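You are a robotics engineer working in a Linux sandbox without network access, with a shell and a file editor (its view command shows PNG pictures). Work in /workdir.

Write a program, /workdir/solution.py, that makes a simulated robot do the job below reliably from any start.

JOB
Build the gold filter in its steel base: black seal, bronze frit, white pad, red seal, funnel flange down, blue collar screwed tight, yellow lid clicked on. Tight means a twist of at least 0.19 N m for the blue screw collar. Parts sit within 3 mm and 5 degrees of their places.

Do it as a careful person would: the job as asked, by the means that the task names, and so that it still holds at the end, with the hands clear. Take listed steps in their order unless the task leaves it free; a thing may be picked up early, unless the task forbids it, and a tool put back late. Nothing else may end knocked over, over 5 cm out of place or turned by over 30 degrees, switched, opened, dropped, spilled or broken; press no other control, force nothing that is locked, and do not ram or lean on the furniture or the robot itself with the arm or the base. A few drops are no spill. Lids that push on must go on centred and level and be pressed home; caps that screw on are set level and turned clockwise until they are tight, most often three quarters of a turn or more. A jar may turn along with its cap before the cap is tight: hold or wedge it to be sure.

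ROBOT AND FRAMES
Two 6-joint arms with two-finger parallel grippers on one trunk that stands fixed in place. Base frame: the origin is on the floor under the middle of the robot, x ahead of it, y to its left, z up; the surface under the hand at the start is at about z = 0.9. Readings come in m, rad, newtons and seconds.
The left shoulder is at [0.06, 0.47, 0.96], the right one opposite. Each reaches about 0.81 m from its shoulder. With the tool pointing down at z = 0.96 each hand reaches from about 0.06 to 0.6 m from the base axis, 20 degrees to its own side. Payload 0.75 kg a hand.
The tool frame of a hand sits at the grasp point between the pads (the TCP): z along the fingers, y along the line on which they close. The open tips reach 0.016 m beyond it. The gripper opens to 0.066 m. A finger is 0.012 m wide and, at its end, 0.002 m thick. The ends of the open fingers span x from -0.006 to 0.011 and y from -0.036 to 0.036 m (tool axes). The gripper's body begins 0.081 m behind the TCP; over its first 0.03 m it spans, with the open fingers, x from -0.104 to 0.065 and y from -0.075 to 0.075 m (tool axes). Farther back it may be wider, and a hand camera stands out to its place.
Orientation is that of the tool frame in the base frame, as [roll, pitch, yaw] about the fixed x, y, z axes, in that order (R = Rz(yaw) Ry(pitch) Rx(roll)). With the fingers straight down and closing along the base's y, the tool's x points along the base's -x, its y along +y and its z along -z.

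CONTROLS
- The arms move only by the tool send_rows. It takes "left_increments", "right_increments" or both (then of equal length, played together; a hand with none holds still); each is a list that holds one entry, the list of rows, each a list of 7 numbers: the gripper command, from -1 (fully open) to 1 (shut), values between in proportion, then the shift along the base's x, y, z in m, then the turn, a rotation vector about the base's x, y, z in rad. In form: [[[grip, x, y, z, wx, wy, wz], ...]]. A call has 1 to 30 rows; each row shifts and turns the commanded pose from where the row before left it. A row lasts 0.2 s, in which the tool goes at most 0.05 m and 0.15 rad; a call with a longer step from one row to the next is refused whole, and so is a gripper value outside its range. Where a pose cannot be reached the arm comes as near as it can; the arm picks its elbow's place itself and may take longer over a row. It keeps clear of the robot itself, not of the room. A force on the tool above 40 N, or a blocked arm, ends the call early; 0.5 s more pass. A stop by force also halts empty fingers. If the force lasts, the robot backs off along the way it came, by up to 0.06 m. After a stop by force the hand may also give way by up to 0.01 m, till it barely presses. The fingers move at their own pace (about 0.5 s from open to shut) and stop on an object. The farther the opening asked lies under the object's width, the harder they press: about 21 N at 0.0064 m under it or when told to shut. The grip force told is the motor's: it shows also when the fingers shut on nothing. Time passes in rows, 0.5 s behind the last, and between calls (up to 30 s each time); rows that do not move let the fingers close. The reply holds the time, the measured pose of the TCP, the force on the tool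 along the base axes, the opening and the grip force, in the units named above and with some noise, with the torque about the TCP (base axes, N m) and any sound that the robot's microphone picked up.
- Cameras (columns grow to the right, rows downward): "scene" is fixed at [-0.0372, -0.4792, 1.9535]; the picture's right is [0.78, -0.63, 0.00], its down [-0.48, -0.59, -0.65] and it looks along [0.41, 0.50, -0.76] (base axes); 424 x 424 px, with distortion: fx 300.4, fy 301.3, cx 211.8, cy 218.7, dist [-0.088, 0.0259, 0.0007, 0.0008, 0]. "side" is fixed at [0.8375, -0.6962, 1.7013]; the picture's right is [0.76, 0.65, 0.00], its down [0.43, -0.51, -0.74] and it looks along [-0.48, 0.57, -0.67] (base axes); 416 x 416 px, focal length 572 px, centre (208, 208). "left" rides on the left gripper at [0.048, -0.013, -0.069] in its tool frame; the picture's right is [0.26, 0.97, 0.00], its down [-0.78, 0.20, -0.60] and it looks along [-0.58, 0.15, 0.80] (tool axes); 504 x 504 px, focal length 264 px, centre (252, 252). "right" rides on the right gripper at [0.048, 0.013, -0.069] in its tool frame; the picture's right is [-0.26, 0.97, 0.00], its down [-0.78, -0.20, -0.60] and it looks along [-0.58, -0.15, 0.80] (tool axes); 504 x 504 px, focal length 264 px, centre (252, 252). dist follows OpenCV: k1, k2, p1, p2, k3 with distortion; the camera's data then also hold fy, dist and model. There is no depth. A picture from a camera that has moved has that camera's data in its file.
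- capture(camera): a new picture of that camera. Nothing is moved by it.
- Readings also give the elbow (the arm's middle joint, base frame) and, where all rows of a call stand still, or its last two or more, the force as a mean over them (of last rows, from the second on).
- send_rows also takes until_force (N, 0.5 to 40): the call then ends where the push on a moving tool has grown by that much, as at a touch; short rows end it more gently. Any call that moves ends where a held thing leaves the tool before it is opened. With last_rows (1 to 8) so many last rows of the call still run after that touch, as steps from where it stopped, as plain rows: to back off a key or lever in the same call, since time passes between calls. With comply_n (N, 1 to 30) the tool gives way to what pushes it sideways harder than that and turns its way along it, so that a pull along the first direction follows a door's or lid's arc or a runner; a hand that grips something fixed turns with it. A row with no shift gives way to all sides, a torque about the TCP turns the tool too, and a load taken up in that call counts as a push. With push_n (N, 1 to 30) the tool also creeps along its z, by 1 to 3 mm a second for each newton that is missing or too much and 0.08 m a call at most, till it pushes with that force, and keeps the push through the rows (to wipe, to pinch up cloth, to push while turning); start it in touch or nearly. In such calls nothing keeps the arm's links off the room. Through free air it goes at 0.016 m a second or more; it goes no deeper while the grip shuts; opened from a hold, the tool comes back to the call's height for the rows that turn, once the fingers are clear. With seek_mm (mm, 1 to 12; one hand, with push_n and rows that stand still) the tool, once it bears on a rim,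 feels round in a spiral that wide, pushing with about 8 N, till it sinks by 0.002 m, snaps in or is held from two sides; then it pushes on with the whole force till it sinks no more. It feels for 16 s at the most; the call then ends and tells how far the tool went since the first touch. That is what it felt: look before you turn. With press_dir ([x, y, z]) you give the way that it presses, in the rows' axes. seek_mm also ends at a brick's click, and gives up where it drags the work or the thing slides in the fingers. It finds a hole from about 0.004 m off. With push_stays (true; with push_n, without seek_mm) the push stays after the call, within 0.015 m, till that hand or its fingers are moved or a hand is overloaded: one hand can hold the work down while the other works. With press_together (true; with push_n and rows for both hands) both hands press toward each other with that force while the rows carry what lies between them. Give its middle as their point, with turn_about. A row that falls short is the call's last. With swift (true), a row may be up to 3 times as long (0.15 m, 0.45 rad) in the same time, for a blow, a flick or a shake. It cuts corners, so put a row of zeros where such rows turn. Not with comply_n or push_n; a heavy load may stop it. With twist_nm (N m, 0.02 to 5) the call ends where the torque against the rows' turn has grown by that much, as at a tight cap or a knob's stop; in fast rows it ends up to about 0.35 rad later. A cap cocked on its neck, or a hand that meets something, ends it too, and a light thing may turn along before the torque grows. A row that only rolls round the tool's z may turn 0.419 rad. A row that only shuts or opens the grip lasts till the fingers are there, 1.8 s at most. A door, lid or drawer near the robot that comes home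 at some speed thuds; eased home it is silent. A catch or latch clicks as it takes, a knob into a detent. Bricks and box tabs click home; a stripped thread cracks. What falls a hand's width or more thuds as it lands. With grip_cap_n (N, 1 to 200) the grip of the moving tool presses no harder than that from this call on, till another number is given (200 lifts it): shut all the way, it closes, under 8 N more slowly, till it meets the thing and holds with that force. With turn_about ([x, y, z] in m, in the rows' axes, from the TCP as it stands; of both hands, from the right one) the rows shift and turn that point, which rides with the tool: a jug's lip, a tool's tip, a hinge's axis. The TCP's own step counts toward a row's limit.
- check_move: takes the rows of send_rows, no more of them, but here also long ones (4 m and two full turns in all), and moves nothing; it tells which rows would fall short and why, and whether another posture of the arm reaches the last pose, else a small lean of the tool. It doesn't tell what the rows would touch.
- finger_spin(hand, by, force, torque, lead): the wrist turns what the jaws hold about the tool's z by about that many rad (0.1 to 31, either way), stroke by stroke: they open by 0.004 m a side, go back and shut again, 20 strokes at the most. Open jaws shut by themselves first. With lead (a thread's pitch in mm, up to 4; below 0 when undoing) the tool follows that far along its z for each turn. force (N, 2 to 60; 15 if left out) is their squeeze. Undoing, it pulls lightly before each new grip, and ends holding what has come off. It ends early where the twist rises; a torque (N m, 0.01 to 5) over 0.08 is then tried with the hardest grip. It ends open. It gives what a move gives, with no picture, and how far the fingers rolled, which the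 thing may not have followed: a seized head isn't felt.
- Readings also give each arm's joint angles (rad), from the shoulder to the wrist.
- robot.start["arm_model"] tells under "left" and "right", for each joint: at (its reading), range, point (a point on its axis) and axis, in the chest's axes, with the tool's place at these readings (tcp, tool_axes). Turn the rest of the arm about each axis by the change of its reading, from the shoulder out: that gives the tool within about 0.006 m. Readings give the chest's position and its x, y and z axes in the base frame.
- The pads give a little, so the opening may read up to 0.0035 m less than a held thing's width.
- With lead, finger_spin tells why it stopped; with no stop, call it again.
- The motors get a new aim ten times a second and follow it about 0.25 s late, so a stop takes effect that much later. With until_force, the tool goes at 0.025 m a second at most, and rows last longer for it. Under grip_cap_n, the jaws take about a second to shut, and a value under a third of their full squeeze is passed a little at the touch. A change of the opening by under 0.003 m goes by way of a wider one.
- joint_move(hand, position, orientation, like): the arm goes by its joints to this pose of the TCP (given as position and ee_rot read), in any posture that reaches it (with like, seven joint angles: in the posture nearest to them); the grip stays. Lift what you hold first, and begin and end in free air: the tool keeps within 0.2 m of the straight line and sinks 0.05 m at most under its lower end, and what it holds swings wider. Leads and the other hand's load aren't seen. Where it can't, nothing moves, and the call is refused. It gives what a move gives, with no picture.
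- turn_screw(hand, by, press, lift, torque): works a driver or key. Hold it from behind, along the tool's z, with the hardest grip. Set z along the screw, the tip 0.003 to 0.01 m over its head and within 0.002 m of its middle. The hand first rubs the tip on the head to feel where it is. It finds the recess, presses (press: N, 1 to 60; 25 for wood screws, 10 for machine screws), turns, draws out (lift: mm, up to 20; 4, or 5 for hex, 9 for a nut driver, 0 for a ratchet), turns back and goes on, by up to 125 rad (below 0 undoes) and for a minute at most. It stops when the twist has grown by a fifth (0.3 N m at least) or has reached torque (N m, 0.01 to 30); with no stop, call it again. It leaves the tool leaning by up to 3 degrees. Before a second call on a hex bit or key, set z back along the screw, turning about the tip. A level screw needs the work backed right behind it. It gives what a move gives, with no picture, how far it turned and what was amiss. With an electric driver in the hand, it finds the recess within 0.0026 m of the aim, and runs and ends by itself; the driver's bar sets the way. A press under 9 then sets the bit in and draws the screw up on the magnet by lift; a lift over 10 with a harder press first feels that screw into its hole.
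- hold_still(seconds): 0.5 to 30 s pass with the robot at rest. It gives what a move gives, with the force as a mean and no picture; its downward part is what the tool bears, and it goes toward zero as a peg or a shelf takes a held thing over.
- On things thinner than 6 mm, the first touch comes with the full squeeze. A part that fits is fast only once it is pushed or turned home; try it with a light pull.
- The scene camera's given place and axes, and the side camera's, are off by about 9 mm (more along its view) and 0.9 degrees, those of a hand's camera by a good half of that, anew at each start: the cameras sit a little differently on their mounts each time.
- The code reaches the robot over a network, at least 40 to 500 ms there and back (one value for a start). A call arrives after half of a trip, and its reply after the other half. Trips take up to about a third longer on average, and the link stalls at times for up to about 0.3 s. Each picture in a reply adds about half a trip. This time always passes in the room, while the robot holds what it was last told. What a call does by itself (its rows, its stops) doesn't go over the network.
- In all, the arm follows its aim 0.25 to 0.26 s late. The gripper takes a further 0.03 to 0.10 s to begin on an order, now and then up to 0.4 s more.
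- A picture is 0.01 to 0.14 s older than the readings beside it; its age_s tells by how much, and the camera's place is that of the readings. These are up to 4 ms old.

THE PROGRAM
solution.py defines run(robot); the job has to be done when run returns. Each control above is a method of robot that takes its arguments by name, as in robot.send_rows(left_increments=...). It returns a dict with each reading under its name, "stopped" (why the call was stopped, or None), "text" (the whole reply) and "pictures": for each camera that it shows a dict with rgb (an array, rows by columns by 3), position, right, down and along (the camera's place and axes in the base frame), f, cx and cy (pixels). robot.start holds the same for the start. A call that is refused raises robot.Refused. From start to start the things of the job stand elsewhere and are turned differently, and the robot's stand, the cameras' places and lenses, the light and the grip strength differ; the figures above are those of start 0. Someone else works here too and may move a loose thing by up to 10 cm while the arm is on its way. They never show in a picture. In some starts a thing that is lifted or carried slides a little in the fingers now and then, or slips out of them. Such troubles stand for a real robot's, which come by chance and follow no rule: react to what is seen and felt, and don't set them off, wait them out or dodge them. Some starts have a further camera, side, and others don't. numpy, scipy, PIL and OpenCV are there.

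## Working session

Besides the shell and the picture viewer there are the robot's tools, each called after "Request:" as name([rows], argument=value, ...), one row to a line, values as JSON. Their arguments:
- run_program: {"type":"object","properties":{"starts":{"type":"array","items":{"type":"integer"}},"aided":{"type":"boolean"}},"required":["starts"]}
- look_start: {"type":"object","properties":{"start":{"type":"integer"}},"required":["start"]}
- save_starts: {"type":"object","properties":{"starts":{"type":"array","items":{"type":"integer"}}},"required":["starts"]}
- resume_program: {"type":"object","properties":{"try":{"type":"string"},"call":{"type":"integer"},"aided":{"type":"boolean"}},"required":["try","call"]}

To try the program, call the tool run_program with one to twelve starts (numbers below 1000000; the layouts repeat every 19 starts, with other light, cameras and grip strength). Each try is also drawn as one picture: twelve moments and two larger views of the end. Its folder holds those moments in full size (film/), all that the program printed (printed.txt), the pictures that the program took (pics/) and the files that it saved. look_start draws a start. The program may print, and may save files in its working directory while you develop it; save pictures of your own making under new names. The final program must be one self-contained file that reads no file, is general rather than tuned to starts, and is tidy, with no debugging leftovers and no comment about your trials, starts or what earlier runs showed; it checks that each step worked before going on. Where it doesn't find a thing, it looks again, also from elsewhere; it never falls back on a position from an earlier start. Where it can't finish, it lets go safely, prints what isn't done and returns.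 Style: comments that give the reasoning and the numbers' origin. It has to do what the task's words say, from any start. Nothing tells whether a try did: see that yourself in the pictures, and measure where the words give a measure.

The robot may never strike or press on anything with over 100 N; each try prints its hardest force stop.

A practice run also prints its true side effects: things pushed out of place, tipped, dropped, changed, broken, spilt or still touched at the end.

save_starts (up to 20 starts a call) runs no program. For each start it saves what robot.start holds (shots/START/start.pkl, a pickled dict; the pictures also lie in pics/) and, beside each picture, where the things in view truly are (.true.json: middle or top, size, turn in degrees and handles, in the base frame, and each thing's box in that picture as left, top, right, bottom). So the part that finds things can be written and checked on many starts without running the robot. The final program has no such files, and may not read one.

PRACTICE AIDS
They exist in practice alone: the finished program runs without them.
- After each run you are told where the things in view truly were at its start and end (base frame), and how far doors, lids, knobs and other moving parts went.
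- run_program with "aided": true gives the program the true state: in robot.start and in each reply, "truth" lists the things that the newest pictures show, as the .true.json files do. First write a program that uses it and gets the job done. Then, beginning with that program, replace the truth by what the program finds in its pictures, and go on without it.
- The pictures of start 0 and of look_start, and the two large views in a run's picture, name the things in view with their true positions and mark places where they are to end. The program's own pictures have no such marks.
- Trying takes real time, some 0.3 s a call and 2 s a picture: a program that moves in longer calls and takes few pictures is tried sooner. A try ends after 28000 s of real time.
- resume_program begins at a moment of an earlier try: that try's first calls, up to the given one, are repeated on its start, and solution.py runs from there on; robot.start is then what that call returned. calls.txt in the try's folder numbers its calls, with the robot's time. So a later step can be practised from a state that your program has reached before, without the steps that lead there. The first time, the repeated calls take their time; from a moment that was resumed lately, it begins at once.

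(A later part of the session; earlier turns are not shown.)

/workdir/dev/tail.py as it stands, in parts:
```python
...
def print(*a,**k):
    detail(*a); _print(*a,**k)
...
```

```bash
cd /workdir; awk '/MARK .above lid/,0' runs/039_start71/detail.txt | cut -c1-190 | grep -v -E " (base|collar) +view" | head -120
```

```text
MARK 'above lid' call 366 t 578.1 {'heading': np.float64(0.8166617663701561)}
   [367] send_rows r 3  p [0.3926, -0.1156, 1.0404] F [6.0, 6.7, 2.5] Mz 0.01 w 0.0459
   [368] send_rows r 5  p [0.3922, -0.1146, 1.0422] F [-1.7, -3.0, -3.0] Mz 0.01 w 0.0459
   [369] send_rows r 5  p [0.3944, -0.1143, 1.0421] F [3.5, 3.9, 1.3] Mz -0.01 w 0.0459
   [370] send_rows r 5  p [0.3925, -0.1158, 1.041] F [-0.3, 0.1, -1.8] Mz 0.03 w 0.0459
   [371] send_rows r 5  p [0.3928, -0.1149, 1.0413] F [2.3, 2.6, -1.3] Mz 0.04 w 0.0459
  [372] L94 r funnel      view 0.06 sup 0.67 surp 1.2 [-0.3 -0.  -0.1] [-0.  -0.1] over [-0.  -0.4 57.1] 0.1 TRUE [ 1.  1. 56.] tilt 0
  [372] L94 r lid         view 1.00 sup 0.95 surp 0.4 [-0. -0. -0.] [0.  0.2] over [  0.2  -1.  121.6] 0.4 TRUE [  2.  -0. 121.] tilt 1
  [372] L94 r lid         view 1.00 sup 0.95 surp 0.0 [-0. -0. -0.] [-0.   0.2] over [  0.2  -1.  121.6] 0.4 TRUE [  2.  -0. 121.] tilt 1
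   [373] send_rows r 5  p [0.3927, -0.1151, 1.0343] F [5.5, 5.7, 2.1] Mz 0.0 w 0.0459
  [374] L95 r funnel      view 0.00 sup 0.00 surp 0.0 [0.2 0.  0.1] [0.  0.1] over [-0.  -0.4 57.1] 0.1 TRUE [ 1.  1. 56.] tilt 0
  [374] L95 r lid         view 1.00 sup 0.95 surp 0.2 [-0. -0.  0.] [0.  0.2] over [  0.   -1.2 114.3] 0.3 TRUE [  2.  -0. 113.] tilt 1
  [374] L95 r lid         view 1.00 sup 0.94 surp 0.0 [-0. -0.  0.] [0.  0.2] over [  0.   -1.2 114.3] 0.3 TRUE [  2.  -0. 113.] tilt 1
   [375] send_rows r 5 {'push_n': 5} p [0.3925, -0.1154, 1.03] F [5.0, 4.7, 5.4] Mz 0.01 w 0.0459
  [376] L96 r funnel      view 0.00 sup 0.00 surp 0.0 [0. 0. 0.] [0. 0.] over [-0.  -0.4 57.1] 0.1 TRUE [ 1. -0. 56.] tilt 0
  [376] L96 r lid         view 1.00 sup 0.94 surp 0.0 [ 0. -0. -0.] [-0. -0.] over [  0.   -1.2 110.2] 0.7 TRUE [  2.  -0. 109.] tilt 0
  [376] L96 r lid         view 1.00 sup 0.94 surp 0.0 [ 0.  0. -0.] [0.1 0. ] over [  0.   -1.2 110.2] 0.7 TRUE [  2.  -0. 109.] tilt 0
   [377] send_rows r 8 {'push_n': 12} p [0.3921, -0.1154, 1.0288] F [3.3, 3.8, 12.5] Mz 0.02 w 0.0459 heard: snap
LET GO lid [ -0.3  -0.4 109.1] 2.0
   [378] send_rows r 1  p [0.3906, -0.117, 1.0231] F [-0.3, 1.1, 1.5] Mz 0.02 w 0.0657
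MARK 'secure lid' call 378 t 594.4 {}
   [379] send_rows r 7  p [0.3908, -0.117, 1.0697] F [-5.0, -5.8, -3.5] Mz 0.01 w 0.0657
  [380] L97 r funnel      view 0.00 sup 0.00 surp 0.0 [-0.4 -1.1 -0.1] [0.7 0.1] over [ 0.  -0.4 57.1] 0.1 TRUE [ 1.  1. 56.] tilt 0
  [380] L97 r lid         view 1.00 sup 0.89 surp 1.5 [-0.4 -0.7  1.5] [ 0.4 -0.9] over [  0.  -0. 108.] 0.0 TRUE [  1.   1. 108.] tilt 0
  [380] L97 r lid         view 1.00 sup 0.88 surp 0.4 [-0.4 -0.7  1.7] [ 0.3 -0.9] over [  0.  -0. 108.] 0.0 TRUE [  1.   1. 108.] tilt 0
  [380] L97 r lid         view 1.00 sup 0.89 surp 1.9 [-0.5 -0.8 -2.1] [ 0.3 -0.7] over [  0.  -0. 112.] 0.0 TRUE [  1.   1. 108.] tilt 0
  [380] L97 r lid         view 1.00 sup 0.89 surp 0.5 [-0.4 -0.8 -2.2] [ 0.3 -0.9] over [  0.  -0. 112.] 0.0 TRUE [  1.   1. 108.] tilt 0
  [380] L97 r lid         view 1.00 sup 0.88 surp 3.8 [-0.5 -0.8 -5.8] [ 0.1 -0.6] over [ -0.  -0. 116.] 0.0 TRUE [  1.   1. 108.] tilt 0
  [380] L97 r lid         view 1.00 sup 0.89 surp 1.1 [-0.5 -0.8 -6.2] [ 0.3 -0.9] over [ -0.  -0. 116.] 0.0 TRUE [  1.   1. 108.] tilt 0
  [380] L97 r lid         view 1.00 sup 0.89 surp 1.5 [-0.4 -0.7  1.5] [ 0.4 -0.9] over [  0.  -0. 108.] 0.0 TRUE [  1.   1. 108.] tilt 0
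   [381] send_rows r 5  p [0.3922, -0.1145, 1.0634] F [-5.4, -6.3, -3.6] Mz 0.01 w 0.0657
  [382] L98 r funnel      view 0.00 sup 0.00 surp 0.0 [0. 0. 0.] [0. 0.] over [ 0.  -0.4 57.1] 0.1 TRUE [ 1.  1. 56.] tilt 0
  [382] L98 r lid         view 1.00 sup 0.87 surp 0.6 [-0.1 -0.   0.3] [ 0.  -0.1] over [ -0.3  -0.6 109.2] 0.9 TRUE [  1.   1. 108.] tilt 0
   [383] send_rows r 1 {'grip_cap_n': 200} p [0.3923, -0.1144, 1.0633] F [-5.6, -6.4, -3.5] Mz 0.03 w 0.0
   [384] send_rows r 3  p [0.3908, -0.1159, 1.0422] F [7.0, 6.5, 2.5] Mz 0.0 w 0.0
   [385] send_rows r 5  p [0.3913, -0.1172, 1.0457] F [-4.5, -4.7, -2.4] Mz 0.01 w 0.0
   [386] send_rows r 5  p [0.3919, -0.1153, 1.0476] F [-5.4, -5.4, -2.5] Mz 0.01 w 0.0
   [387] send_rows r 5  p [0.3928, -0.1148, 1.0382] F [5.8, 6.8, 2.2] Mz 0.03 w 0.0
   [388] send_rows r 10 {'push_n': 20} p [0.3927, -0.1156, 1.0359] F [2.6, 2.0, 22.7] Mz 0.0 w 0.0
   [389] send_rows r 5  p [0.3921, -0.1159, 1.0469] F [-4.3, -4.5, -2.9] Mz 0.03 w 0.0
   [390] send_rows r 1  p [0.3923, -0.1158, 1.0464] F [-2.3, -2.7, -2.2] Mz 0.02 w 0.066
   [391] send_rows r 7  p [0.3943, -0.1135, 1.0883] F [-5.6, -5.3, -4.7] Mz 0.02 w 0.066
  [392] L99 r funnel      view 0.00 sup 0.00 surp 0.0 [0. 0. 0.] [0. 0.] over [ 0.  -0.4 57.1] 0.1 TRUE [ 1.  1. 56.] tilt 0
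  [392] L99 r lid         view 1.00 sup 0.84 surp 2.4 [-0.2 -0.4  2.7] [ 1.3 -2.4] over [ -0.   0. 108.] 0.0 TRUE [  1.   1. 108.] tilt 0
  [392] L99 r lid         view 1.00 sup 0.88 surp 1.0 [-0.  -0.4  2.8] [ 1.8 -4.9] over [ -0.   0. 108.] 0.0 TRUE [  1.   1. 108.] tilt 0
  [392] L99 r lid         view 1.00 sup 0.81 surp 2.0 [-0.3 -0.5 -0.8] [ 1.3 -2.4] over [  0.  -0. 112.] 0.0 TRUE [  1.   1. 108.] tilt 0
  [392] L99 r lid         view 1.00 sup 0.90 surp 0.9 [-0.1 -0.5 -1. ] [ 1.2 -5. ] over [  0.  -0. 112.] 0.0 TRUE [  1.   1. 108.] tilt 0
  [392] L99 r lid         view 1.00 sup 0.81 surp 3.1 [-0.4 -0.6 -4.4] [ 0.9 -1.9] over [  0.  -0. 116.] 0.0 TRUE [  1.   1. 108.] tilt 0
  [392] L99 r lid         view 1.00 sup 0.88 surp 1.2 [-0.1 -0.5 -4.9] [ 1.4 -4.9] over [  0.  -0. 116.] 0.0 TRUE [  1.   1. 108.] tilt 0
  [392] L99 r lid         view 1.00 sup 0.90 surp 0.9 [-0.1 -0.5 -1. ] [ 1.2 -5. ] over [  0.  -0. 112.] 0.0 TRUE [  1.   1. 108.] tilt 0
lid: it sits askew; trying again
MARK 'recover lid' call 392 t 615.5 {}
   [393] send_rows r 1  p [0.3943, -0.1135, 1.0884] F [-4.9, -4.7, -4.4] Mz 0.02 w 0.066
PLAN lid right tilt 0 heading 17
   [394] send_rows r 6  p [0.3949, -0.1156, 1.0863] F [7.2, 7.4, 3.7] Mz -0.01 w 0.066
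  [395] L100 r lid         view 1.00 sup 0.86 surp 1.2 [-1.   0.  -1.2] [-0.3 -1. ]  TRUE [0.385, -0.111, 1.014] yaw 60.0 tilt 0
   [396] send_rows r 3  p [0.3907, -0.1176, 1.0558] F [5.6, 6.7, 2.7] Mz -0.03 w 0.066
  [397] L101 r lid         view 1.00 sup 0.87 surp 2.9 [ 0.4 -0.1 -1.7] [-0.4  2. ]  TRUE [0.385, -0.111, 1.014] yaw 60.0 tilt 0
   [398] send_rows r 2  p [0.3893, -0.117, 1.0459] F [5.8, 6.2, 2.1] Mz 0.01 w 0.066
   [399] send_rows r 5  p [0.3927, -0.119, 1.046] F [3.9, 5.1, 0.9] Mz -0.02 w 0.066
   [400] send_rows r 5  p [0.3925, -0.1179, 1.0464] F [3.6, 4.7, 0.7] Mz 0.02 w 0.066
   [401] send_rows r 4  p [0.3899, -0.1187, 1.0255] F [2.6, 3.1, 2.1] Mz 0.0 w 0.066
  [402] L102 r lid         view 1.00 sup 0.94 surp 3.4 [-0.1  0.4  0.1] [-0.4  1.7]  TRUE [0.385, -0.111, 1.014] yaw 60.0 tilt 0
   [403] send_rows r 5  p [0.3916, -0.1195, 1.0302] F [-2.1, -3.7, -1.6] Mz 0.03 w 0.066
   [404] send_rows r 5  p [0.3928, -0.1182, 1.0286] F [-4.2, -4.4, -1.6] Mz -0.01 w 0.066
   [405] send_rows r 5  p [0.3926, -0.1164, 1.0281] F [-1.6, -2.6, -0.6] Mz 0.02 w 0.066
   [406] send_rows r 5  p [0.3921, -0.1169, 1.0272] F [-4.2, -5.2, -2.6] Mz 0.04 w 0.066
  [407] L103 r lid         view 1.00 sup 0.95 surp 2.0 [-0.1  0.1  0.3] [-0.1  0.6]  TRUE [0.385, -0.111, 1.014] yaw 60.0 tilt 0
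   [408] send_rows r 1 {'grip_cap_n': 20} p [0.3931, -0.1163, 1.0277] F [0.0, -1.8, 0.8] Mz 0.0 w 0.0462
   [409] send_rows r 5  p [0.3931, -0.1162, 1.0522] F [-4.0, -4.5, -2.6] Mz 0.02 w 0.0462 heard: pop
  [410] L104 r lid         view 1.00 sup 0.91 surp 0.9 [0.4 0.  0.5] [-0.1  1.9] over [ -0.5   0.5 135.4] 2.6 TRUE [  2.   2. 133.] tilt 1
  [410] L104 r lid         view 1.00 sup 0.93 surp 0.3 [0.3 0.  0.5] [0.  1.9] over [ -0.5   0.5 135.4] 2.6 TRUE [  2.   2. 133.] tilt 1
MARK 'carry lid+' call 410 t 636.8 {}
   [411] send_rows r 6  p [0.3925, -0.1146, 1.0712] F [-3.3, -1.9, -2.1] Mz 0.02 w 0.0462
  [412] L105 r funnel      view 0.33 sup 0.77 surp 0.6 [-0.1  0.  -0.1] [-0.1 -0.1] over [ 0.  -0.4 57.1] 0.1 TRUE [ 1.  1. 56.] tilt 0
  [412] L105 r lid         view 1.00 sup 0.94 surp 2.1 [-0.  -0.1 -0.1] [-0.9 -0.6] over [  0.3  -0.1 153.9] 1.0 TRUE [  2.   2. 152.] tilt 2
  [412] L105 r lid         view 1.00 sup 0.93 surp 0.2 [ 0.  -0.1 -0.1] [-1.2 -0.7] over [  0.3  -0.1 153.9] 1.0 TRUE [  2.   2. 152.] tilt 2
   [413] send_rows r 4  p [0.3923, -0.1149, 1.047] F [5.8, 6.7, 3.1] Mz -0.08 w 0.0462
  [414] L106 r funnel      view 0.17 sup 0.75 surp 1.0 [-0.   0.1  0. ] [-0.1  0.2] over [ 0.  -0.4 57.1] 0.1 TRUE [ 1.  1. 56.] tilt 0
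  [414] L106 r lid         view 1.00 sup 0.98 surp 0.6 [-0.1 -0.  -0.1] [-0.1  0.1] over [  0.4  -0.2 128.9] 0.3 TRUE [  2.   2. 127.] tilt 2
  [414] L106 r lid         view 1.00 sup 0.98 surp 0.1 [-0.1 -0.  -0.1] [-0.1  0.2] over [  0.4  -0.2 128.9] 0.3 TRUE [  2.   2. 127.] tilt 2
MARK 'above lid+' call 414 t 641.0 {'heading': np.float64(0.8158585214626225)}
   [415] send_rows r 2  p [0.3911, -0.1161, 1.0379] F [5.6, 6.4, 2.0] Mz -0.03 w 0.0462
   [416] send_rows r 5  p [0.392, -0.1152, 1.0381] F [1.4, 1.3, -0.6] Mz 0.0 w 0.0462
   [417] send_rows r 5  p [0.3931, -0.1162, 1.0396] F [2.8, 2.6, 0.7] Mz 0.02 w 0.0462
   [418] send_rows r 5  p [0.393, -0.1151, 1.0399] F [4.0, 4.4, 2.1] Mz 0.02 w 0.0462
   [419] send_rows r 5  p [0.3926, -0.1156, 1.04] F [1.7, 2.5, 0.8] Mz 0.03 w 0.0462
  [420] L107 r funnel      view 0.11 sup 0.92 surp 0.4 [-0.   0.1  0.1] [-0. -0.] over [ 0.  -0.4 57.1] 0.1 TRUE [ 1.  1. 56.] tilt 0
  [420] L107 r lid         view 1.00 sup 0.95 surp 0.3 [-0.  -0.  -0.1] [0.1 0.1] over [  0.7  -0.9 122.2] 0.3 TRUE [  2.   1. 121.] tilt 1
  [420] L107 r lid         view 1.00 sup 0.95 surp 0.0 [-0.   0.  -0.1] [0.1 0.1] over [  0.7  -0.9 122.2] 0.3 TRUE [  2.   1. 121.] tilt 1
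   [421] send_rows r 5  p [0.392, -0.1161, 1.0401] F [3.1, 3.5, 0.6] Mz -0.01 w 0.0462
   [422] send_rows r 5  p [0.3923, -0.1158, 1.0403] F [3.0, 3.3, 0.3] Mz 0.02 w 0.0462
  [423] L108 r funnel      view 0.11 sup 0.92 surp 0.4 [ 0.  -0.   0.1] [-0. -0.] over [ 0.  -0.4 57.1] 0.1 TRUE [ 1.  1. 56.] tilt 0
  [423] L108 r lid         view 1.00 sup 0.98 surp 0.2 [-0. -0. -0.] [0.1 0. ] over [  0.6  -1.1 122.4] 0.4 TRUE [  2.   1. 121.] tilt 1
  [423] L108 r lid         view 1.00 sup 0.98 surp 0.0 [-0.  0. -0.] [0.  0.1] over [  0.6  -1.1 122.4] 0.4 TRUE [  2.   1. 121.] tilt 1
   [424] send_rows r 5  p [0.3919, -0.1144, 1.0388] F [4.7, 5.8, 3.1] Mz 0.04 w 0.0462
   [425] send_rows r 5  p [0.3913, -0.1157, 1.0402] F [-1.8, -1.0, -1.8] Mz -0.04 w 0.0462
   [426] send_rows r 5  p [0.3921, -0.1163, 1.0405] F [2.4, 2.6, 1.1] Mz 0.02 w 0.0462
   [427] send_rows r 5  p [0.3932, -0.1151, 1.0407] F [1.3, 1.5, 0.4] Mz 0.02 w 0.0462
   [428] send_rows r 5  p [0.394, -0.1153, 1.0395] F [-3.7, -5.8, -3.1] Mz 0.0 w 0.0462
   [429] send_rows r 5  p [0.3925, -0.1139, 1.0395] F [0.0, 0.3, -0.4] Mz 0.04 w 0.0462
  [430] L109 r funnel      view 0.11 sup 0.93 surp 0.3 [-0.  0.  0.] [-0. -0.] over [ 0.  -0.4 57.1] 0.1 TRUE [ 1.  1. 56.] tilt 0
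  [430] L109 r lid         view 1.00 sup 0.98 surp 0.0 [ 0. -0. -0.] [0. 0.] over [  0.6   0.6 121.4] 0.2 TRUE [  2.   2. 120.] tilt 1
  [430] L109 r lid         view 1.00 sup 0.98 surp 0.0 [ 0.  0. -0.] [-0. -0.] over [  0.6   0.6 121.4] 0.2 TRUE [  2.   2. 120.] tilt 1
   [431] send_rows r 5  p [0.3912, -0.1153, 1.0396] F [-0.3, -0.7, 0.1] Mz -0.02 w 0.0462
   [432] send_rows r 5  p [0.3931, -0.1155, 1.0392] F [-1.2, -2.3, -0.9] Mz 0.03 w 0.0462
   [433] send_rows r 5  p [0.3924, -0.1161, 1.0395] F [1.5, 0.6, 1.3] Mz 0.01 w 0.0462
   [434] send_rows r 5  p [0.3927, -0.1157, 1.0394] F [-2.1, -1.6, -2.0] Mz 0.03 w 0.0462
  [435] L110 r funnel      view 0.11 sup 0.73 surp 0.6 [-0.  -0.1 -0.1] [0. 0.] over [ 0.  -0.4 57.1] 0.1 TRUE [ 1.  1. 56.] tilt 0
  [435] L110 r lid         view 1.00 sup 0.98 surp 0.1 [-0. -0. -0.] [-0. -0.] over [  0.9  -1.5 121.1] 0.5 TRUE [  2.  -0. 120.] tilt 1
  [435] L110 r lid         view 1.00 sup 0.98 surp 0.0 [-0. -0.  0.] [-0. -0.] over [  0.9  -1.5 121.1] 0.5 TRUE [  2.  -0. 120.] tilt 1
   [436] send_rows r 5  p [0.3925, -0.1143, 1.0388] F [0.4, 1.4, 0.1] Mz -0.01 w 0.0462
   [437] send_rows r 5  p [0.3923, -0.1144, 1.0382] F [1.4, 1.4, 1.2] Mz 0.0 w 0.0462
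   [438] send_rows r 5  p [0.3922, -0.1146, 1.0381] F [1.6, 1.1, -0.4] Mz 0.03 w 0.0462
   [439] send_rows r 5  p [0.3931, -0.116, 1.038] F [1.3, 1.1, 0.0] Mz 0.04 w 0.0462
   [440] send_rows r 5  p [0.3928, -0.1163, 1.0376] F [1.3, 2.0, 0.7] Mz 0.03 w 0.0462
   [441] send_rows r 5  p [0.391, -0.1158, 1.0369] F [3.3, 3.4, 0.3] Mz 0.02 w 0.0462
  [442] L111 r funnel      view 0.08 sup 0.81 surp 1.7 [-0.3 -0.1 -0.2] [ 0.  -0.1] over [ 0.  -0.4 57.1] 0.1 TRUE [ 1.  1. 56.] tilt 0
  [442] L111 r lid         view 1.00 sup 0.95 surp 0.1 [-0.  0.  0.] [0. 0.] over [ -0.8  -1.5 118.9] 0.6 TRUE [  1.  -0. 118.] tilt 2
  [442] L111 r lid         view 1.00 sup 0.95 surp 0.0 [-0.  0.  0.] [0.1 0.1] over [ -0.8  -1.5 118.9] 0.6 TRUE [  1.  -0. 118.] tilt 2
```

```bash
cd /workdir; for s in 72 74; do grep -B14 -A3 "up against" runs/039_start$s/detail.txt | cut -c1-190; echo; done;  grep -B14 -A3 "base is not" runs/039_start70/detail.txt | cut -c1-190
```

```text
  [355] L81 r collar      view 0.38 sup 0.93 surp 1.3 [ 0.1 -0.1 -7.6] [0.6 0.1] over [-0. -0. 60.] 0.0 TRUE [ 0. -0. 50.] tilt 0
  [355] L81 r collar      view 0.38 sup 0.93 surp 1.1 [ 0.1 -0.2 -1.5] [ 0.5 -0. ] over [ 0.  0. 54.] 0.0 TRUE [ 0. -0. 50.] tilt 0
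collar: turned by 737 degrees, twist 0.65 N m
MARK 'lid' call 355 t 564.3 {}
PLAN lid left tilt 32 heading -43
   [356] send_rows r 4  p [0.3793, -0.0784, 1.0628] F [5.3, 6.7, 2.5] Mz 0.01 w 0.0661
   [357] send_rows r 13  p [0.2326, -0.3807, 1.154] F [2.9, 1.6, 2.1] Mz -0.06 w 0.0661
   [358] send_rows l 19  p [0.4928, 0.057, 0.9795] F [1.1, -0.1, 2.2] Mz 0.02 w 0.0655
  [359] L82 l lid         view 1.00 sup 0.97 surp 1.0 [ 0.9  3.4 -0.1] [0.4 0.1]  TRUE [0.499, 0.057, 0.906] yaw -87.0 tilt 0
   [360] send_rows l 3  p [0.4956, 0.0603, 0.9367] F [0.7, -0.1, 1.4] Mz 0.0 w 0.0655
  [361] L83 l lid         view 1.00 sup 0.94 surp 0.3 [ 0.1 -0.2  0.1] [0. 0.]  TRUE [0.499, 0.057, 0.906] yaw -87.0 tilt 0
   [362] send_rows l 5  p [0.498, 0.0602, 0.935] F [-1.0, -0.4, 0.7] Mz -0.02 w 0.0655
   [363] send_rows l 3  p [0.4969, 0.0603, 0.9208] F [-5.5, 6.1, 14.1] Mz -0.44 w 0.0655
  [364] L84 l lid         view 1.00 sup 0.99 surp 0.6 [ 0.1 -0.2  0. ] [-0.  -0.1]  TRUE [0.499, 0.057, 0.906] yaw -87.0 tilt 0
lid: the hand is up against something; trying again
MARK 'recover lid' call 364 t 579.3 {}
   [365] send_rows l 1  p [0.4969, 0.0604, 0.9207] F [-4.4, 5.9, 13.9] Mz -0.42 w 0.0655
PLAN lid left tilt 32 heading -73

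  [341] L77 l collar      view 0.47 sup 1.00 surp 1.5 [-0.1  0.2 -8.7] [-0.1 -0.2] over [ 0. -0. 60.] 0.0 TRUE [-0. -0. 50.] tilt 0
  [341] L77 l collar      view 0.46 sup 1.00 surp 0.8 [-0.1  0.1  1.1] [-0.1 -0.1] over [-0.  0. 50.] 0.0 TRUE [-0. -0. 50.] tilt 0
collar: turned by 738 degrees, twist 0.45 N m
MARK 'lid' call 341 t 528.5 {}
PLAN lid right tilt 24 heading 39
   [342] send_rows l 4  p [0.3725, 0.048, 1.0672] F [4.2, -4.4, 1.1] Mz 0.04 w 0.066
   [343] send_rows l 14  p [0.2367, 0.3879, 1.1542] F [2.7, -0.9, 2.8] Mz 0.0 w 0.066
   [344] send_rows r 15  p [0.4372, -0.159, 0.9786] F [0.1, 0.3, 2.2] Mz 0.03 w 0.066
  [345] L78 r lid         view 1.00 sup 0.96 surp 0.9 [-2.3 -0.1  1.1] [0.1 0.1]  TRUE [0.437, -0.162, 0.906] yaw -76.0 tilt 0
   [346] send_rows r 3  p [0.4345, -0.161, 0.9377] F [0.4, -0.2, 1.8] Mz 0.02 w 0.066
  [347] L79 r lid         view 1.00 sup 0.96 surp 0.9 [ 0.1 -0.2 -0.2] [-0.  -0.3]  TRUE [0.437, -0.162, 0.906] yaw -76.0 tilt 0
   [348] send_rows r 5  p [0.4353, -0.1613, 0.9359] F [-0.9, -1.0, 0.9] Mz -0.01 w 0.066
   [349] send_rows r 3  p [0.4354, -0.1619, 0.9193] F [-7.1, -3.4, 15.3] Mz -0.39 w 0.0658
  [350] L80 r lid         view 1.00 sup 0.93 surp 1.2 [0.5 0.1 0.3] [-0.1  0.1]  TRUE [0.437, -0.162, 0.906] yaw -76.0 tilt 0
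lid: the hand is up against something; trying again
MARK 'recover lid' call 350 t 542.7 {}
   [351] send_rows r 1  p [0.4354, -0.1619, 0.9193] F [-6.9, -3.8, 15.6] Mz -0.39 w 0.0658
PLAN lid right tilt 24 heading 9

   [348] send_rows l 3  p [0.4612, 0.0252, 0.9204] F [-0.3, -0.2, 2.6] Mz 0.03 w 0.0659
  [349] L90 l lid         view 1.00 sup 0.87 surp 2.0 [0.1 0.5 0. ] [ 0.2 -0.4]  TRUE [0.472, 0.029, 0.906] yaw -74.0 tilt 0
   [350] send_rows l 1 {'grip_cap_n': 20} p [0.463, 0.0269, 0.9202] F [-0.4, 0.8, 4.4] Mz 0.0 w 0.0461
   [351] send_rows l 5  p [0.4626, 0.0266, 0.9376] F [0.5, -0.5, -3.8] Mz 0.0 w 0.0461
  [352] L91 l lid         view 1.00 sup 0.97 surp 1.4 [-0.4  0.3  1.3] [-1.1  0.8] over [ 13.5 122.   18.8] 0.7 TRUE [ 15. 123.  20.] tilt 2
  [352] L91 l lid         view 1.00 sup 0.97 surp 0.5 [-0.4  0.3  1.3] [-1.2  0.8] over [ 13.5 122.   18.8] 0.7 TRUE [ 15. 123.  20.] tilt 2
MARK 'carry lid' call 352 t 575.6 {}
   [353] send_rows l 13  p [0.455, -0.0999, 1.0772] F [-6.1, 7.8, -1.9] Mz -0.01 w 0.0457
  [354] L92 l base        view 0.00 sup 0.00 surp 0.0 [0. 0. 0.] [0. 0.]  TRUE [0.453, -0.103, 0.93] yaw 151.0 tilt 0
  [354] L92 l funnel      view 0.40 sup 0.39 surp 1.1 [ 2.   4.4 -0.7] [ 0.1 -0.4] over [ 0.1 -0.1 57.1] 0.2 TRUE [ 1.  0. 56.] tilt 0
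  [354] L92 l collar      view 0.00 sup 0.00 surp 0.0 [0. 0. 0.] [0. 0.] over [-0.5 -0.1 51. ] 0.2 TRUE [-0.  0. 50.] tilt 0
  [354] L92 l base        view 0.00 sup 0.00 surp 0.0 [0. 0. 0.] [0. 0.]  TRUE [0.453, -0.103, 0.93] yaw 151.0 tilt 0
  [354] L92 l funnel      view 0.39 sup 0.37 surp 0.9 [ 1.9  4.4 -0.5] [-0.  -0.3] over [ 0.1 -0.1 57.1] 0.2 TRUE [ 1.  0. 56.] tilt 0
  [354] L92 l collar      view 0.00 sup 0.00 surp 0.0 [0. 0. 0.] [0. 0.] over [-0.5 -0.1 51. ] 0.2 TRUE [-0.  0. 50.] tilt 0
lid: the base is not where it was; trying again
MARK 'recover lid' call 354 t 579.5 {}
   [355] send_rows l 19  p [0.2397, 0.3778, 1.1388] F [1.1, -1.5, 2.1] Mz -0.01 w 0.0457
   [356] send_rows r 12  p [0.3237, -0.0943, 1.1027] F [-2.5, -4.7, -3.3] Mz 0.03 w 0.0659
```

```bash
cd /workdir; cat tools/show.py | head -40; grep -A22 "up against" runs/039_start74/detail.txt | cut -c1-170; python - <<'E'
import pickle,numpy as np
for s,ns in ((72,(362,363,365)),(74,(348,349,351))):
    L=pickle.load(open(f'/workdir/runs/039_start{s}/log.pkl','rb'))
    side='left' if s==72 else 'right'
    for n,name,k,r in L['calls']:
        if n in ns: print(s,n,r[side+'_position'],r[side+'_ee_rot'],r[side+'_wrist_force'],r[side+'_moment'],r[side+'_joint angles'],r[side+'_elbow'])
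E
```

```text
"show.py run looks... : overlays of the fits"
exec(open('/workdir/dev/load.py').read())
import argparse
ap=argparse.ArgumentParser(); ap.add_argument('run'); ap.add_argument('looks',nargs='+'); ap.add_argument('-s',type=int,default=480); ap.add_argument('-c',type=int,default=3); ap.add_argument('-f',action='store_true'); ap.add_argument('-n',action='store_true'); ap.add_argument('-o')
a=ap.parse_args(); L=pickle.load(open(glob.glob(f'/workdir/runs/{a.run}*')[0]+'/log.pkl','rb'))['looks']; ims=[]
for w in a.looks:
    for i in (range(int(w.split(':')[0]),min(len(L),int(w.split(':')[1]))) if ':' in w else [int(w)]):
        l=L[i]; F=[f for f in l['fits'] if not a.o or a.o in f['name']]; pts=[f['pixels'] for f in F]; box=None
        if a.f or not pts: box=(252,252,504)
        elif a.n: p=np.vstack(pts); lo=p.min(0)-10; hi=p.max(0)+10; box=(*(lo+hi)/2,max(hi-lo))
        ims.append(draw(cv2.imdecode(l['jpg'],1),[] if a.n else pts,box=box,size=a.s,text=f'L{i} '+' '.join(f"{f['name'][:5]} {f['support']:.2f}" for f in F)))
mont(ims,min(a.c,len(ims)),'/workdir/view/a.png')
lid: the hand is up against something; trying again
MARK 'recover lid' call 350 t 542.7 {}
   [351] send_rows r 1  p [0.4354, -0.1619, 0.9193] F [-6.9, -3.8, 15.6] Mz -0.39 w 0.0658
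PLAN lid right tilt 24 heading 9
   [352] send_rows r 6  p [0.4364, -0.1593, 0.9792] F [-3.7, -3.7, -1.3] Mz 0.04 w 0.066
  [353] L81 r lid         view 1.00 sup 0.97 surp 0.9 [-1.7 -0.5  0.5] [0.1 0.3]  TRUE [0.437, -0.162, 0.906] yaw -76.0 tilt 0
   [354] send_rows r 3  p [0.4352, -0.159, 0.9387] F [0.4, 0.3, 1.3] Mz -0.03 w 0.066
  [355] L82 r lid         view 1.00 sup 0.93 surp 0.4 [0.1 0.4 0. ] [ 0. -0.]  TRUE [0.437, -0.162, 0.906] yaw -76.0 tilt 0
   [356] send_rows r 4  p [0.4355, -0.1589, 0.9199] F [-5.9, -2.8, 14.6] Mz 0.23 w 0.0646
  [357] L83 r lid         view 1.00 sup 0.96 surp 0.5 [ 0.2  0.1 -0. ] [-0.  -0.1]  TRUE [0.437, -0.162, 0.906] yaw -76.0 tilt 0
   [358] send_rows r 5  p [0.4359, -0.1597, 0.92] F [1.2, 1.0, 3.9] Mz -0.07 w 0.066
   [359] send_rows r 5  p [0.4348, -0.1596, 0.9202] F [-1.5, -1.3, 0.0] Mz 0.02 w 0.066
   [360] send_rows r 5  p [0.4363, -0.1602, 0.9215] F [-2.8, -2.5, -1.4] Mz 0.02 w 0.066
   [361] send_rows r 5  p [0.4361, -0.1581, 0.9222] F [-1.6, -1.3, -1.0] Mz 0.01 w 0.066
  [362] L84 r lid         view 1.00 sup 0.97 surp 0.7 [-0.  -0.2  0.1] [-0.  -0.1]  TRUE [0.437, -0.162, 0.906] yaw -76.0 tilt 0
   [363] send_rows r 5  p [0.4358, -0.159, 0.922] F [-0.5, -0.2, -1.5] Mz 0.01 w 0.066
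  [364] L85 r lid         view 1.00 sup 0.95 surp 0.6 [-0.1  0.1 -0.1] [ 0. -0.]  TRUE [0.437, -0.162, 0.906] yaw -76.0 tilt 0
   [365] send_rows r 1 {'grip_cap_n': 20} p [0.4364, -0.1591, 0.9227] F [0.8, 1.1, 0.2] Mz -0.02 w 0.0459
   [366] send_rows r 5  p [0.4348, -0.1599, 0.9394] F [0.5, -0.1, -3.0] Mz 0.04 w 0.0459
  [367] L86 r lid         view 1.00 sup 0.87 surp 1.0 [0.4 0.  0.9] [-0.1 -0.3] over [  54.9 -187.4   16.5] 1.4 TRUE [  54. -186.   18.] tilt 1
  [367] L86 r lid         view 1.00 sup 0.87 surp 0.3 [0.4 0.  0.9] [-0.1 -0.3] over [  54.9 -187.4   16.5] 1.4 TRUE [  54. -186.   18.] tilt 1
MARK 'carry lid' call 367 t 561.5 {}
   [368] send_rows r 16  p [0.3792, 0.0293, 1.0759] F [-4.9, -8.7, -4.4] Mz 0.03 w 0.0459
72 362 [0.498, 0.0602, 0.935] [3.129, 0.564, 2.358] [-1.0, -0.4, 0.7] [0.06, 0.14, -0.02] [0.75, 0.539, 0.0, 1.312, 0.01, 0.728, -0.037] [0.2099, 0.3299, 1.1871]
72 363 [0.4969, 0.0603, 0.9208] [3.135, 0.557, 2.351] [-5.5, 6.1, 14.1] [-0.05, 0.54, -0.44] [0.749, 0.553, 0.0, 1.335, 0.024, 0.698, -0.056] [0.213, 0.3281, 1.1839]
72 365 [0.4969, 0.0604, 0.9207] [3.135, 0.559, 2.351] [-4.4, 5.9, 13.9] [-0.04, 0.53, -0.42] [0.747, 0.553, 0.0, 1.335, 0.024, 0.696, -0.056] [0.213, 0.3281, 1.1839]
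74 348 [0.4353, -0.1613, 0.9359] [-3.123, 0.412, -2.435] [-0.9, -1.0, 0.9] [0.02, -0.04, -0.01] [0.695, 0.244, 0.0, 1.731, -0.021, 0.754, 0.002] [0.1602, -0.3869, 1.2371]
74 349 [0.4354, -0.1619, 0.9193] [-3.126, 0.419, -2.447] [-7.1, -3.4, 15.3] [-0.58, -0.02, -0.39] [0.693, 0.262, 0.0, 1.766, -0.024, 0.695, 0.017] [0.1641, -0.384, 1.234]
74 351 [0.4354, -0.1619, 0.9193] [-3.124, 0.422, -2.447] [-6.9, -3.8, 15.6] [-0.57, -0.09, -0.39] [0.695, 0.26, 0.0, 1.77, -0.026, 0.691, 0.019] [0.1641, -0.384, 1.234]
```

```bash
cd /workdir; awk '/MARK .secure lid\+/,0' runs/039_start71/detail.txt | cut -c1-170 | grep -v -E " (base|collar|funnel) +view" | grep -v send_rows | head -70
```

```text
MARK 'secure lid+' call 450 t 693.3 {}
  [452] L115 r lid         view 1.00 sup 0.93 surp 1.5 [-0.  -0.8  1.4] [ 0.3 -0.8] over [ -0.   0. 108.] 0.0 TRUE [ -0.   1. 108.] tilt 0
  [452] L115 r lid         view 1.00 sup 0.93 surp 0.4 [-0.1 -0.8  1.6] [ 0.5 -0.7] over [ -0.   0. 108.] 0.0 TRUE [ -0.   1. 108.] tilt 0
  [452] L115 r lid         view 1.00 sup 0.93 surp 1.9 [-0.1 -0.9 -2.3] [ 0.4 -0.6] over [ -0.   0. 112.] 0.0 TRUE [ -0.   1. 108.] tilt 0
  [452] L115 r lid         view 1.00 sup 0.92 surp 0.5 [-0.1 -0.9 -2.4] [ 0.3 -0.6] over [ -0.   0. 112.] 0.0 TRUE [ -0.   1. 108.] tilt 0
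  [452] L115 r lid         view 1.00 sup 0.92 surp 4.0 [-0.2 -1.  -6. ] [ 0.4 -0.5] over [ -0.   0. 116.] 0.0 TRUE [ -0.   1. 108.] tilt 0
  [452] L115 r lid         view 1.00 sup 0.91 surp 1.1 [-0.1 -0.9 -6.3] [ 0.4 -0.4] over [ -0.   0. 116.] 0.0 TRUE [ -0.   1. 108.] tilt 0
  [452] L115 r lid         view 1.00 sup 0.93 surp 1.5 [-0.  -0.8  1.4] [ 0.3 -0.8] over [ -0.   0. 108.] 0.0 TRUE [ -0.   1. 108.] tilt 0
  [454] L116 r lid         view 1.00 sup 0.88 surp 0.7 [-0.2 -0.1  0.5] [ 0.1 -0.1] over [  0.   -0.7 109.2] 0.8 TRUE [ -0.   1. 108.] tilt 0
  [463] L117 r lid         view 1.00 sup 0.84 surp 1.6 [-0.1 -0.6  2.2] [ 0.4 -0.4] over [ -0.  -0. 108.] 0.0 TRUE [ -0.   1. 108.] tilt 0
  [463] L117 r lid         view 1.00 sup 0.92 surp 1.3 [ 0.3 -0.6  2.6] [ 2.3 -6.8] over [ -0.  -0. 108.] 0.0 TRUE [ -0.   1. 108.] tilt 0
  [463] L117 r lid         view 1.00 sup 0.79 surp 1.6 [-0.2 -0.7 -1.2] [ 0.7 -1.3] over [ -0.  -0. 112.] 0.0 TRUE [ -0.   1. 108.] tilt 0
  [463] L117 r lid         view 1.00 sup 0.90 surp 1.2 [ 0.3 -0.6 -1.4] [ 2.4 -6.8] over [ -0.  -0. 112.] 0.0 TRUE [ -0.   1. 108.] tilt 0
  [463] L117 r lid         view 1.00 sup 0.81 surp 3.3 [-0.2 -0.8 -4.8] [ 0.9 -1.7] over [  0.   0. 116.] 0.0 TRUE [ -0.   1. 108.] tilt 0
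  [463] L117 r lid         view 1.00 sup 0.90 surp 1.5 [ 0.3 -0.7 -5.3] [ 2.4 -6.7] over [  0.   0. 116.] 0.0 TRUE [ -0.   1. 108.] tilt 0
  [463] L117 r lid         view 1.00 sup 0.92 surp 1.3 [ 0.3 -0.6  2.6] [ 2.3 -6.8] over [ -0.  -0. 108.] 0.0 TRUE [ -0.   1. 108.] tilt 0
lid: it sits askew; trying again
MARK 'recover lid+' call 463 t 711.3 {}
PLAN lid right tilt 4 heading 17
  [466] L118 r lid         view 1.00 sup 0.83 surp 2.0 [-1.3 -0.1 -1.6] [-0.4 -1.9]  TRUE [0.385, -0.111, 1.014] yaw 90.0 tilt 0
  [468] L119 r lid         view 1.00 sup 0.65 surp 2.3 [ 0.8 -0.1 -1.7] [-0.4  1.4]  TRUE [0.385, -0.111, 1.014] yaw 90.0 tilt 0
  [473] L120 r lid         view 1.00 sup 0.58 surp 3.2 [-0.3  0.1  0.1] [-0.4  1.6]  TRUE [0.385, -0.111, 1.014] yaw 90.0 tilt 0
lid: it is not where it was; trying again
MARK 'recover lid++' call 473 t 723.4 {}
  [479] L122 r lid         view 1.00 sup 0.62 surp 3.9 [-7.1  1.6 32. ] [ -7.5 -21. ]  TRUE [0.385, -0.111, 1.014] yaw 90.0 tilt 0
PLAN lid right tilt 0 heading -5
PLAN lid right tilt 0 heading -5
PLAN lid right tilt 0 heading -5
  [485] L125 r lid         view 0.00 sup 0.00 surp 0.0 [0. 0. 0.] [0. 0.]  TRUE [0.385, -0.111, 1.014] yaw 90.0 tilt 0
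lid: it is not where it was; trying again
MARK 'recover lid+++' call 485 t 736.9 {}
  [491] L127 r lid         view 1.00 sup 0.46 surp 3.5 [-8.9  1.2 29. ] [-6.   6.1]  TRUE [0.385, -0.111, 1.014] yaw 90.0 tilt 0
  [491] L127 r lid         view 1.00 sup 0.23 surp 2.8 [-9.7 -1.1 22.3] [-11.9   8.5]  TRUE [0.385, -0.111, 1.014] yaw 90.0 tilt 0
  [493] L128 r lid         view 1.00 sup 0.45 surp 3.2 [-4.1  3.1 23.6] [ 20.9 -16.3]  TRUE [0.385, -0.111, 1.014] yaw 90.0 tilt 0
  [500] L131 l lid         view 0.75 sup 0.64 surp 2.2 [-2.1  3.5 -1.6] [ 5.4 42.5]  TRUE [0.385, -0.111, 1.014] yaw 90.0 tilt 0
PLAN lid right tilt 0 heading -17
PLAN lid right tilt 16 heading 2
PLAN lid right tilt 24 heading 16
  [507] L134 r lid         view 1.00 sup 0.18 surp 3.5 [7.2 0.7 0.5] [-1.7 -1.4]  TRUE [0.385, -0.111, 1.014] yaw 90.0 tilt 0
lid: it is not where it was; trying again
MARK 'recover lid++++' call 507 t 769.8 {}
  [511] L135 r lid         view 0.79 sup 0.68 surp 2.1 [-7.6 -7.3 11.5] [-20.   18.4]  TRUE [0.385, -0.111, 1.014] yaw 90.0 tilt 0
PLAN lid right tilt 4 heading 46
PLAN lid right tilt 4 heading -4
PLAN lid right tilt 44 heading 46
  [517] L138 r lid         view 0.83 sup 0.16 surp 1.2 [ 0.5 -0.1 -2.2] [0.3 1.3]  TRUE [0.385, -0.111, 1.014] yaw 89.0 tilt 0
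lid: it is not where it was; trying again
MARK 'recover lid+++++' call 517 t 787.3 {}
  [523] L140 r lid         view 1.00 sup 0.60 surp 3.8 [-9.6  3.  29.6] [-13.4 -22.5]  TRUE [0.385, -0.111, 1.014] yaw 89.0 tilt 0
  [523] L140 r lid         view 1.00 sup 0.51 surp 2.8 [-8.9  2.6 22.3] [ 4.6 11. ]  TRUE [0.385, -0.111, 1.014] yaw 89.0 tilt 0
  [523] L140 r lid         view 1.00 sup 0.62 surp 3.6 [-10.6   5.2  27.3] [ -4.1 -25. ]  TRUE [0.385, -0.111, 1.014] yaw 89.0 tilt 0
PLAN lid right tilt 0 heading -6
PLAN lid right tilt 0 heading -6
PLAN lid right tilt 0 heading -6
  [529] L143 r lid         view 0.00 sup 0.00 surp 0.0 [0. 0. 0.] [0. 0.]  TRUE [0.385, -0.111, 1.014] yaw 89.0 tilt 0
lid: it is not where it was; trying again
MARK 'recover lid++++++' call 529 t 803.0 {}
  [535] L145 r lid         view 1.00 sup 0.46 surp 3.2 [-5.2  1.1 25.8] [ 22.1 -13.3]  TRUE [0.385, -0.111, 1.014] yaw 89.0 tilt 0
  [535] L145 r lid         view 1.00 sup 0.63 surp 3.4 [-7.8 -0.6 27.6] [ -3.  -21.7]  TRUE [0.385, -0.111, 1.014] yaw 89.0 tilt 0
PLAN lid right tilt 0 heading 15
PLAN lid right tilt 0 heading 15
PLAN lid right tilt 0 heading 15
  [541] L148 r lid         view 0.00 sup 0.00 surp 0.0 [0. 0. 0.] [0. 0.]  TRUE [0.385, -0.111, 1.014] yaw 89.0 tilt 0
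lid: it is not where it was; trying again
Stopped: the lid could not be put in place. Not done: lid.
cpu 44
```

```bash
cd /workdir; python tools/show.py 039_start71 97 99 117 -s 500 -n -o lid; cp view/a.png view/b.png;  python tools/show.py 039_start74 79 80 83 -s 500 -f -n
```

```text
(no output)
```

View /workdir/view/b.png

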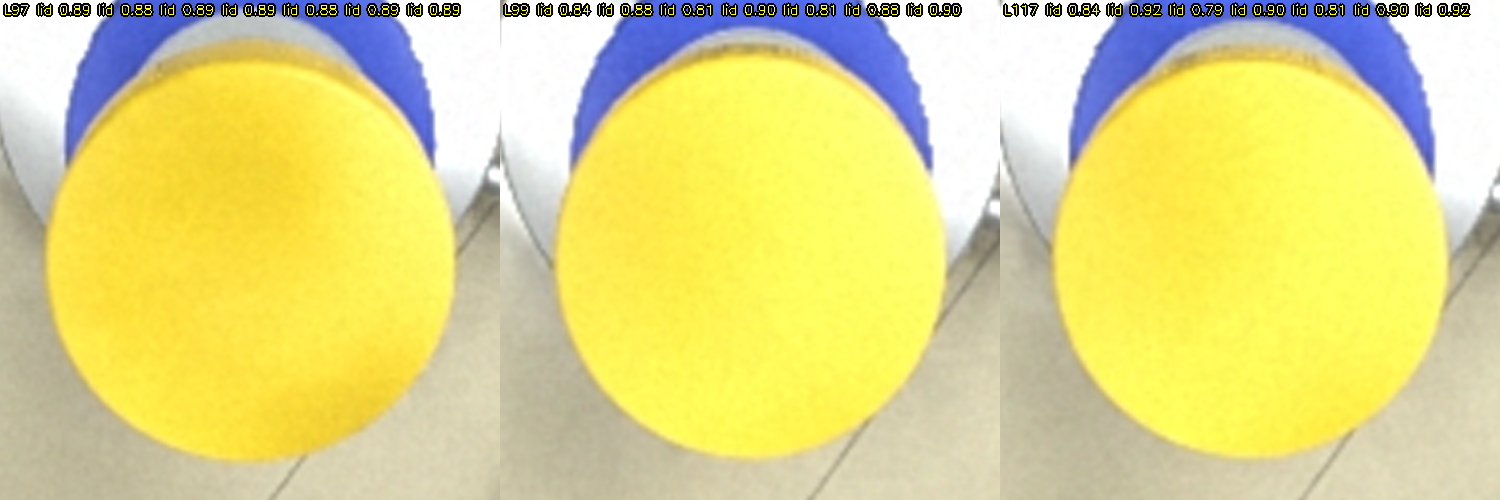

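View /workdir/view/a.png

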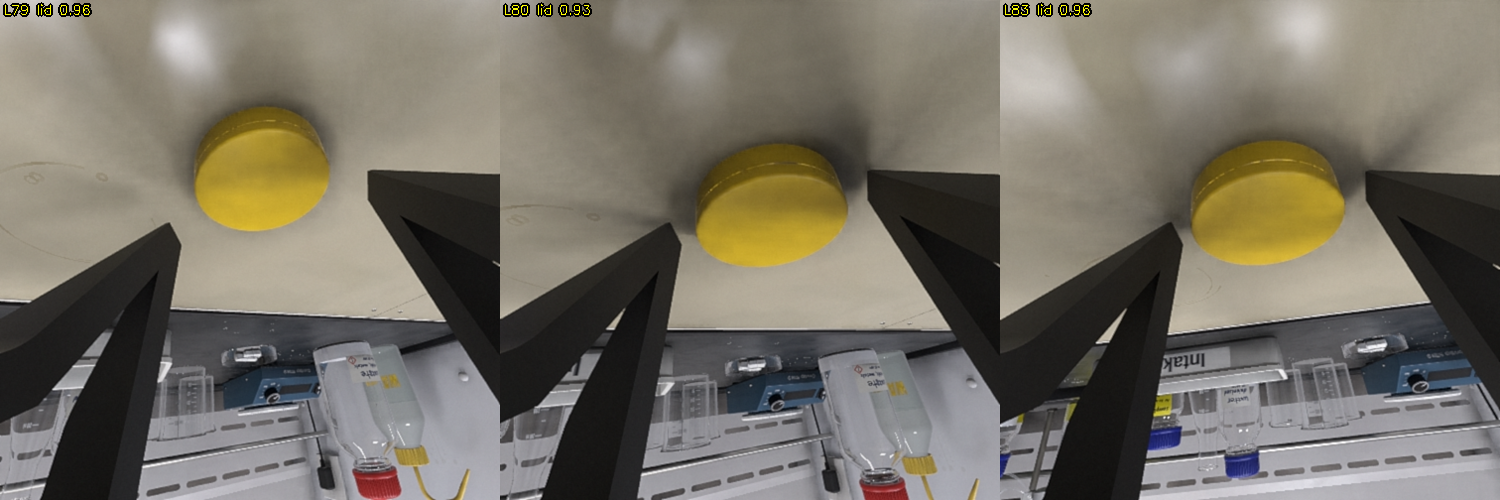

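```bash
cd /workdir; grep -A45 "base is not" runs/039_start70/detail.txt | cut -c1-170 | grep -v send_rows | head -30; python tools/show.py 039_start70 92 94 95 -s 500 -f
```

```text
lid: the base is not where it was; trying again
MARK 'recover lid' call 354 t 579.5 {}
  [357] L93 r base        view 1.00 sup 0.92 surp 0.7 [-0.5 -0.8 -0.4] [-0.3 -0.2]  TRUE [0.453, -0.103, 0.93] yaw 151.0 tilt 0
MARK 'carry lid+' call 357 t 587.9 {}
  [360] L94 l base        view 0.00 sup 0.00 surp 0.0 [0. 0. 0.] [0. 0.]  TRUE [0.453, -0.103, 0.93] yaw 151.0 tilt 0
  [360] L94 l funnel      view 0.67 sup 0.62 surp 2.4 [ 4.7  5.  -2.5] [ 0.8 -1.4] over [ 0.1 -0.1 57.1] 0.2 TRUE [ 1.  0. 56.] tilt 0
  [360] L94 l collar      view 0.00 sup 0.00 surp 0.0 [0. 0. 0.] [0. 0.] over [-0.5 -0.1 51. ] 0.2 TRUE [-0.  0. 50.] tilt 0
  [360] L94 l lid         view 1.00 sup 0.28 surp 3.0 [0.5 0.1 0.5] [ 0.5 -0.3] over [ -1.9  -1.6 141.8] 2.4 TRUE [ -1.  -1. 135.] tilt 6
  [360] L94 l lid         view 1.00 sup 0.64 surp 1.9 [-1.1  1.4 -5.3] [2.8 2.2] over [ -1.9  -1.6 141.8] 2.4 TRUE [ -1.  -1. 135.] tilt 6
SLID lid call 360 [ 5.  -0.1  2.5] 4
  [363] L95 l base        view 0.00 sup 0.00 surp 0.0 [0. 0. 0.] [0. 0.]  TRUE [0.453, -0.103, 0.93] yaw 151.0 tilt 0
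  [363] L95 l funnel      view 0.40 sup 0.88 surp 1.4 [ 2.  -0.3  0.4] [-0.1 -0.5] over [ 0.  -0.1 57.1] 0.2 TRUE [ 1.  0. 56.] tilt 0
  [363] L95 l collar      view 0.00 sup 0.00 surp 0.0 [0. 0. 0.] [0. 0.] over [-0.5 -0.1 51. ] 0.2 TRUE [-0.  0. 50.] tilt 0
  [363] L95 l lid         view 1.00 sup 0.95 surp 1.8 [ 0.3 -0.  -0.1] [ 0.6 -0.4] over [ -0.3   0.7 132.2] 0.5 TRUE [  1.   1. 131.] tilt 1
  [363] L95 l lid         view 1.00 sup 0.95 surp 0.2 [ 0.4 -0.1 -0.1] [ 0.6 -0.5] over [ -0.3   0.7 132.2] 0.5 TRUE [  1.   1. 131.] tilt 1
MARK 'above lid' call 363 t 600.9 {'heading': np.float64(-0.9431920542287041)}
  [367] L96 l base        view 0.00 sup 0.00 surp 0.0 [0. 0. 0.] [0. 0.]  TRUE [0.453, -0.103, 0.93] yaw 151.0 tilt 0
  [367] L96 l funnel      view 0.42 sup 0.74 surp 0.3 [0.  0.1 0. ] [ 0.1 -0. ] over [ 0.  -0.1 57.1] 0.2 TRUE [ 1.  0. 56.] tilt 0
  [367] L96 l collar      view 0.11 sup 0.94 surp 0.9 [0.  0.2 0.2] [ 0. -0.] over [-0.5 -0.1 51. ] 0.2 TRUE [-0.  0. 50.] tilt 0
  [367] L96 l lid         view 1.00 sup 0.97 surp 0.5 [ 0.1 -0.  -0. ] [ 0.  -0.1] over [ -0.1  -0.5 122.3] 0.5 TRUE [  1.   0. 121.] tilt 0
  [367] L96 l lid         view 1.00 sup 0.95 surp 0.1 [ 0.3 -0.1 -0.1] [ 0.  -0.1] over [ -0.1  -0.5 122.3] 0.5 TRUE [  1.   0. 121.] tilt 0
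  [369] L97 l base        view 0.00 sup 0.00 surp 0.0 [0. 0. 0.] [0. 0.]  TRUE [0.453, -0.103, 0.93] yaw 151.0 tilt 0
  [369] L97 l funnel      view 0.24 sup 0.86 surp 1.6 [ 0.5 -0.2  0.2] [ 0.1 -0.2] over [ 0.  -0.1 57.1] 0.2 TRUE [ 1.  0. 56.] tilt 0
  [369] L97 l collar      view 0.17 sup 0.93 surp 0.6 [-0.   0.2  0. ] [ 0.2 -0. ] over [-0.5 -0.1 51. ] 0.2 TRUE [-0.  0. 50.] tilt 0
  [369] L97 l lid         view 1.00 sup 0.94 surp 2.9 [ 0.3 -0.3  0.1] [-2.2 -2. ] over [ -0.8   0.9 115.9] 1.1 TRUE [ -0.   1. 115.] tilt 4
  [369] L97 l lid         view 1.00 sup 0.93 surp 0.4 [ 0.4 -0.4  0.1] [-2.3 -2.1] over [ -0.8   0.9 115.9] 1.1 TRUE [ -0.   1. 115.] tilt 4
  [371] L98 l base        view 0.00 sup 0.00 surp 0.0 [0. 0. 0.] [0. 0.]  TRUE [0.453, -0.103, 0.93] yaw 151.0 tilt 0
  [371] L98 l funnel      view 0.24 sup 0.84 surp 1.6 [ 0.3 -0.2  0.1] [ 0.1 -0.2] over [ 0.  -0.1 57.1] 0.2 TRUE [ 1.  0. 56.] tilt 0
  [371] L98 l collar      view 0.17 sup 0.89 surp 0.5 [-0.   0.1  0. ] [0.1 0.1] over [-0.5 -0.  51. ] 0.2 TRUE [-0.  0. 50.] tilt 0
  [371] L98 l lid         view 1.00 sup 0.92 surp 0.4 [ 0.1 -0.1  0. ] [-0.2 -0.2] over [ -0.5   0.7 115.8] 4.5 TRUE [ -0.   1. 115.] tilt 5
```

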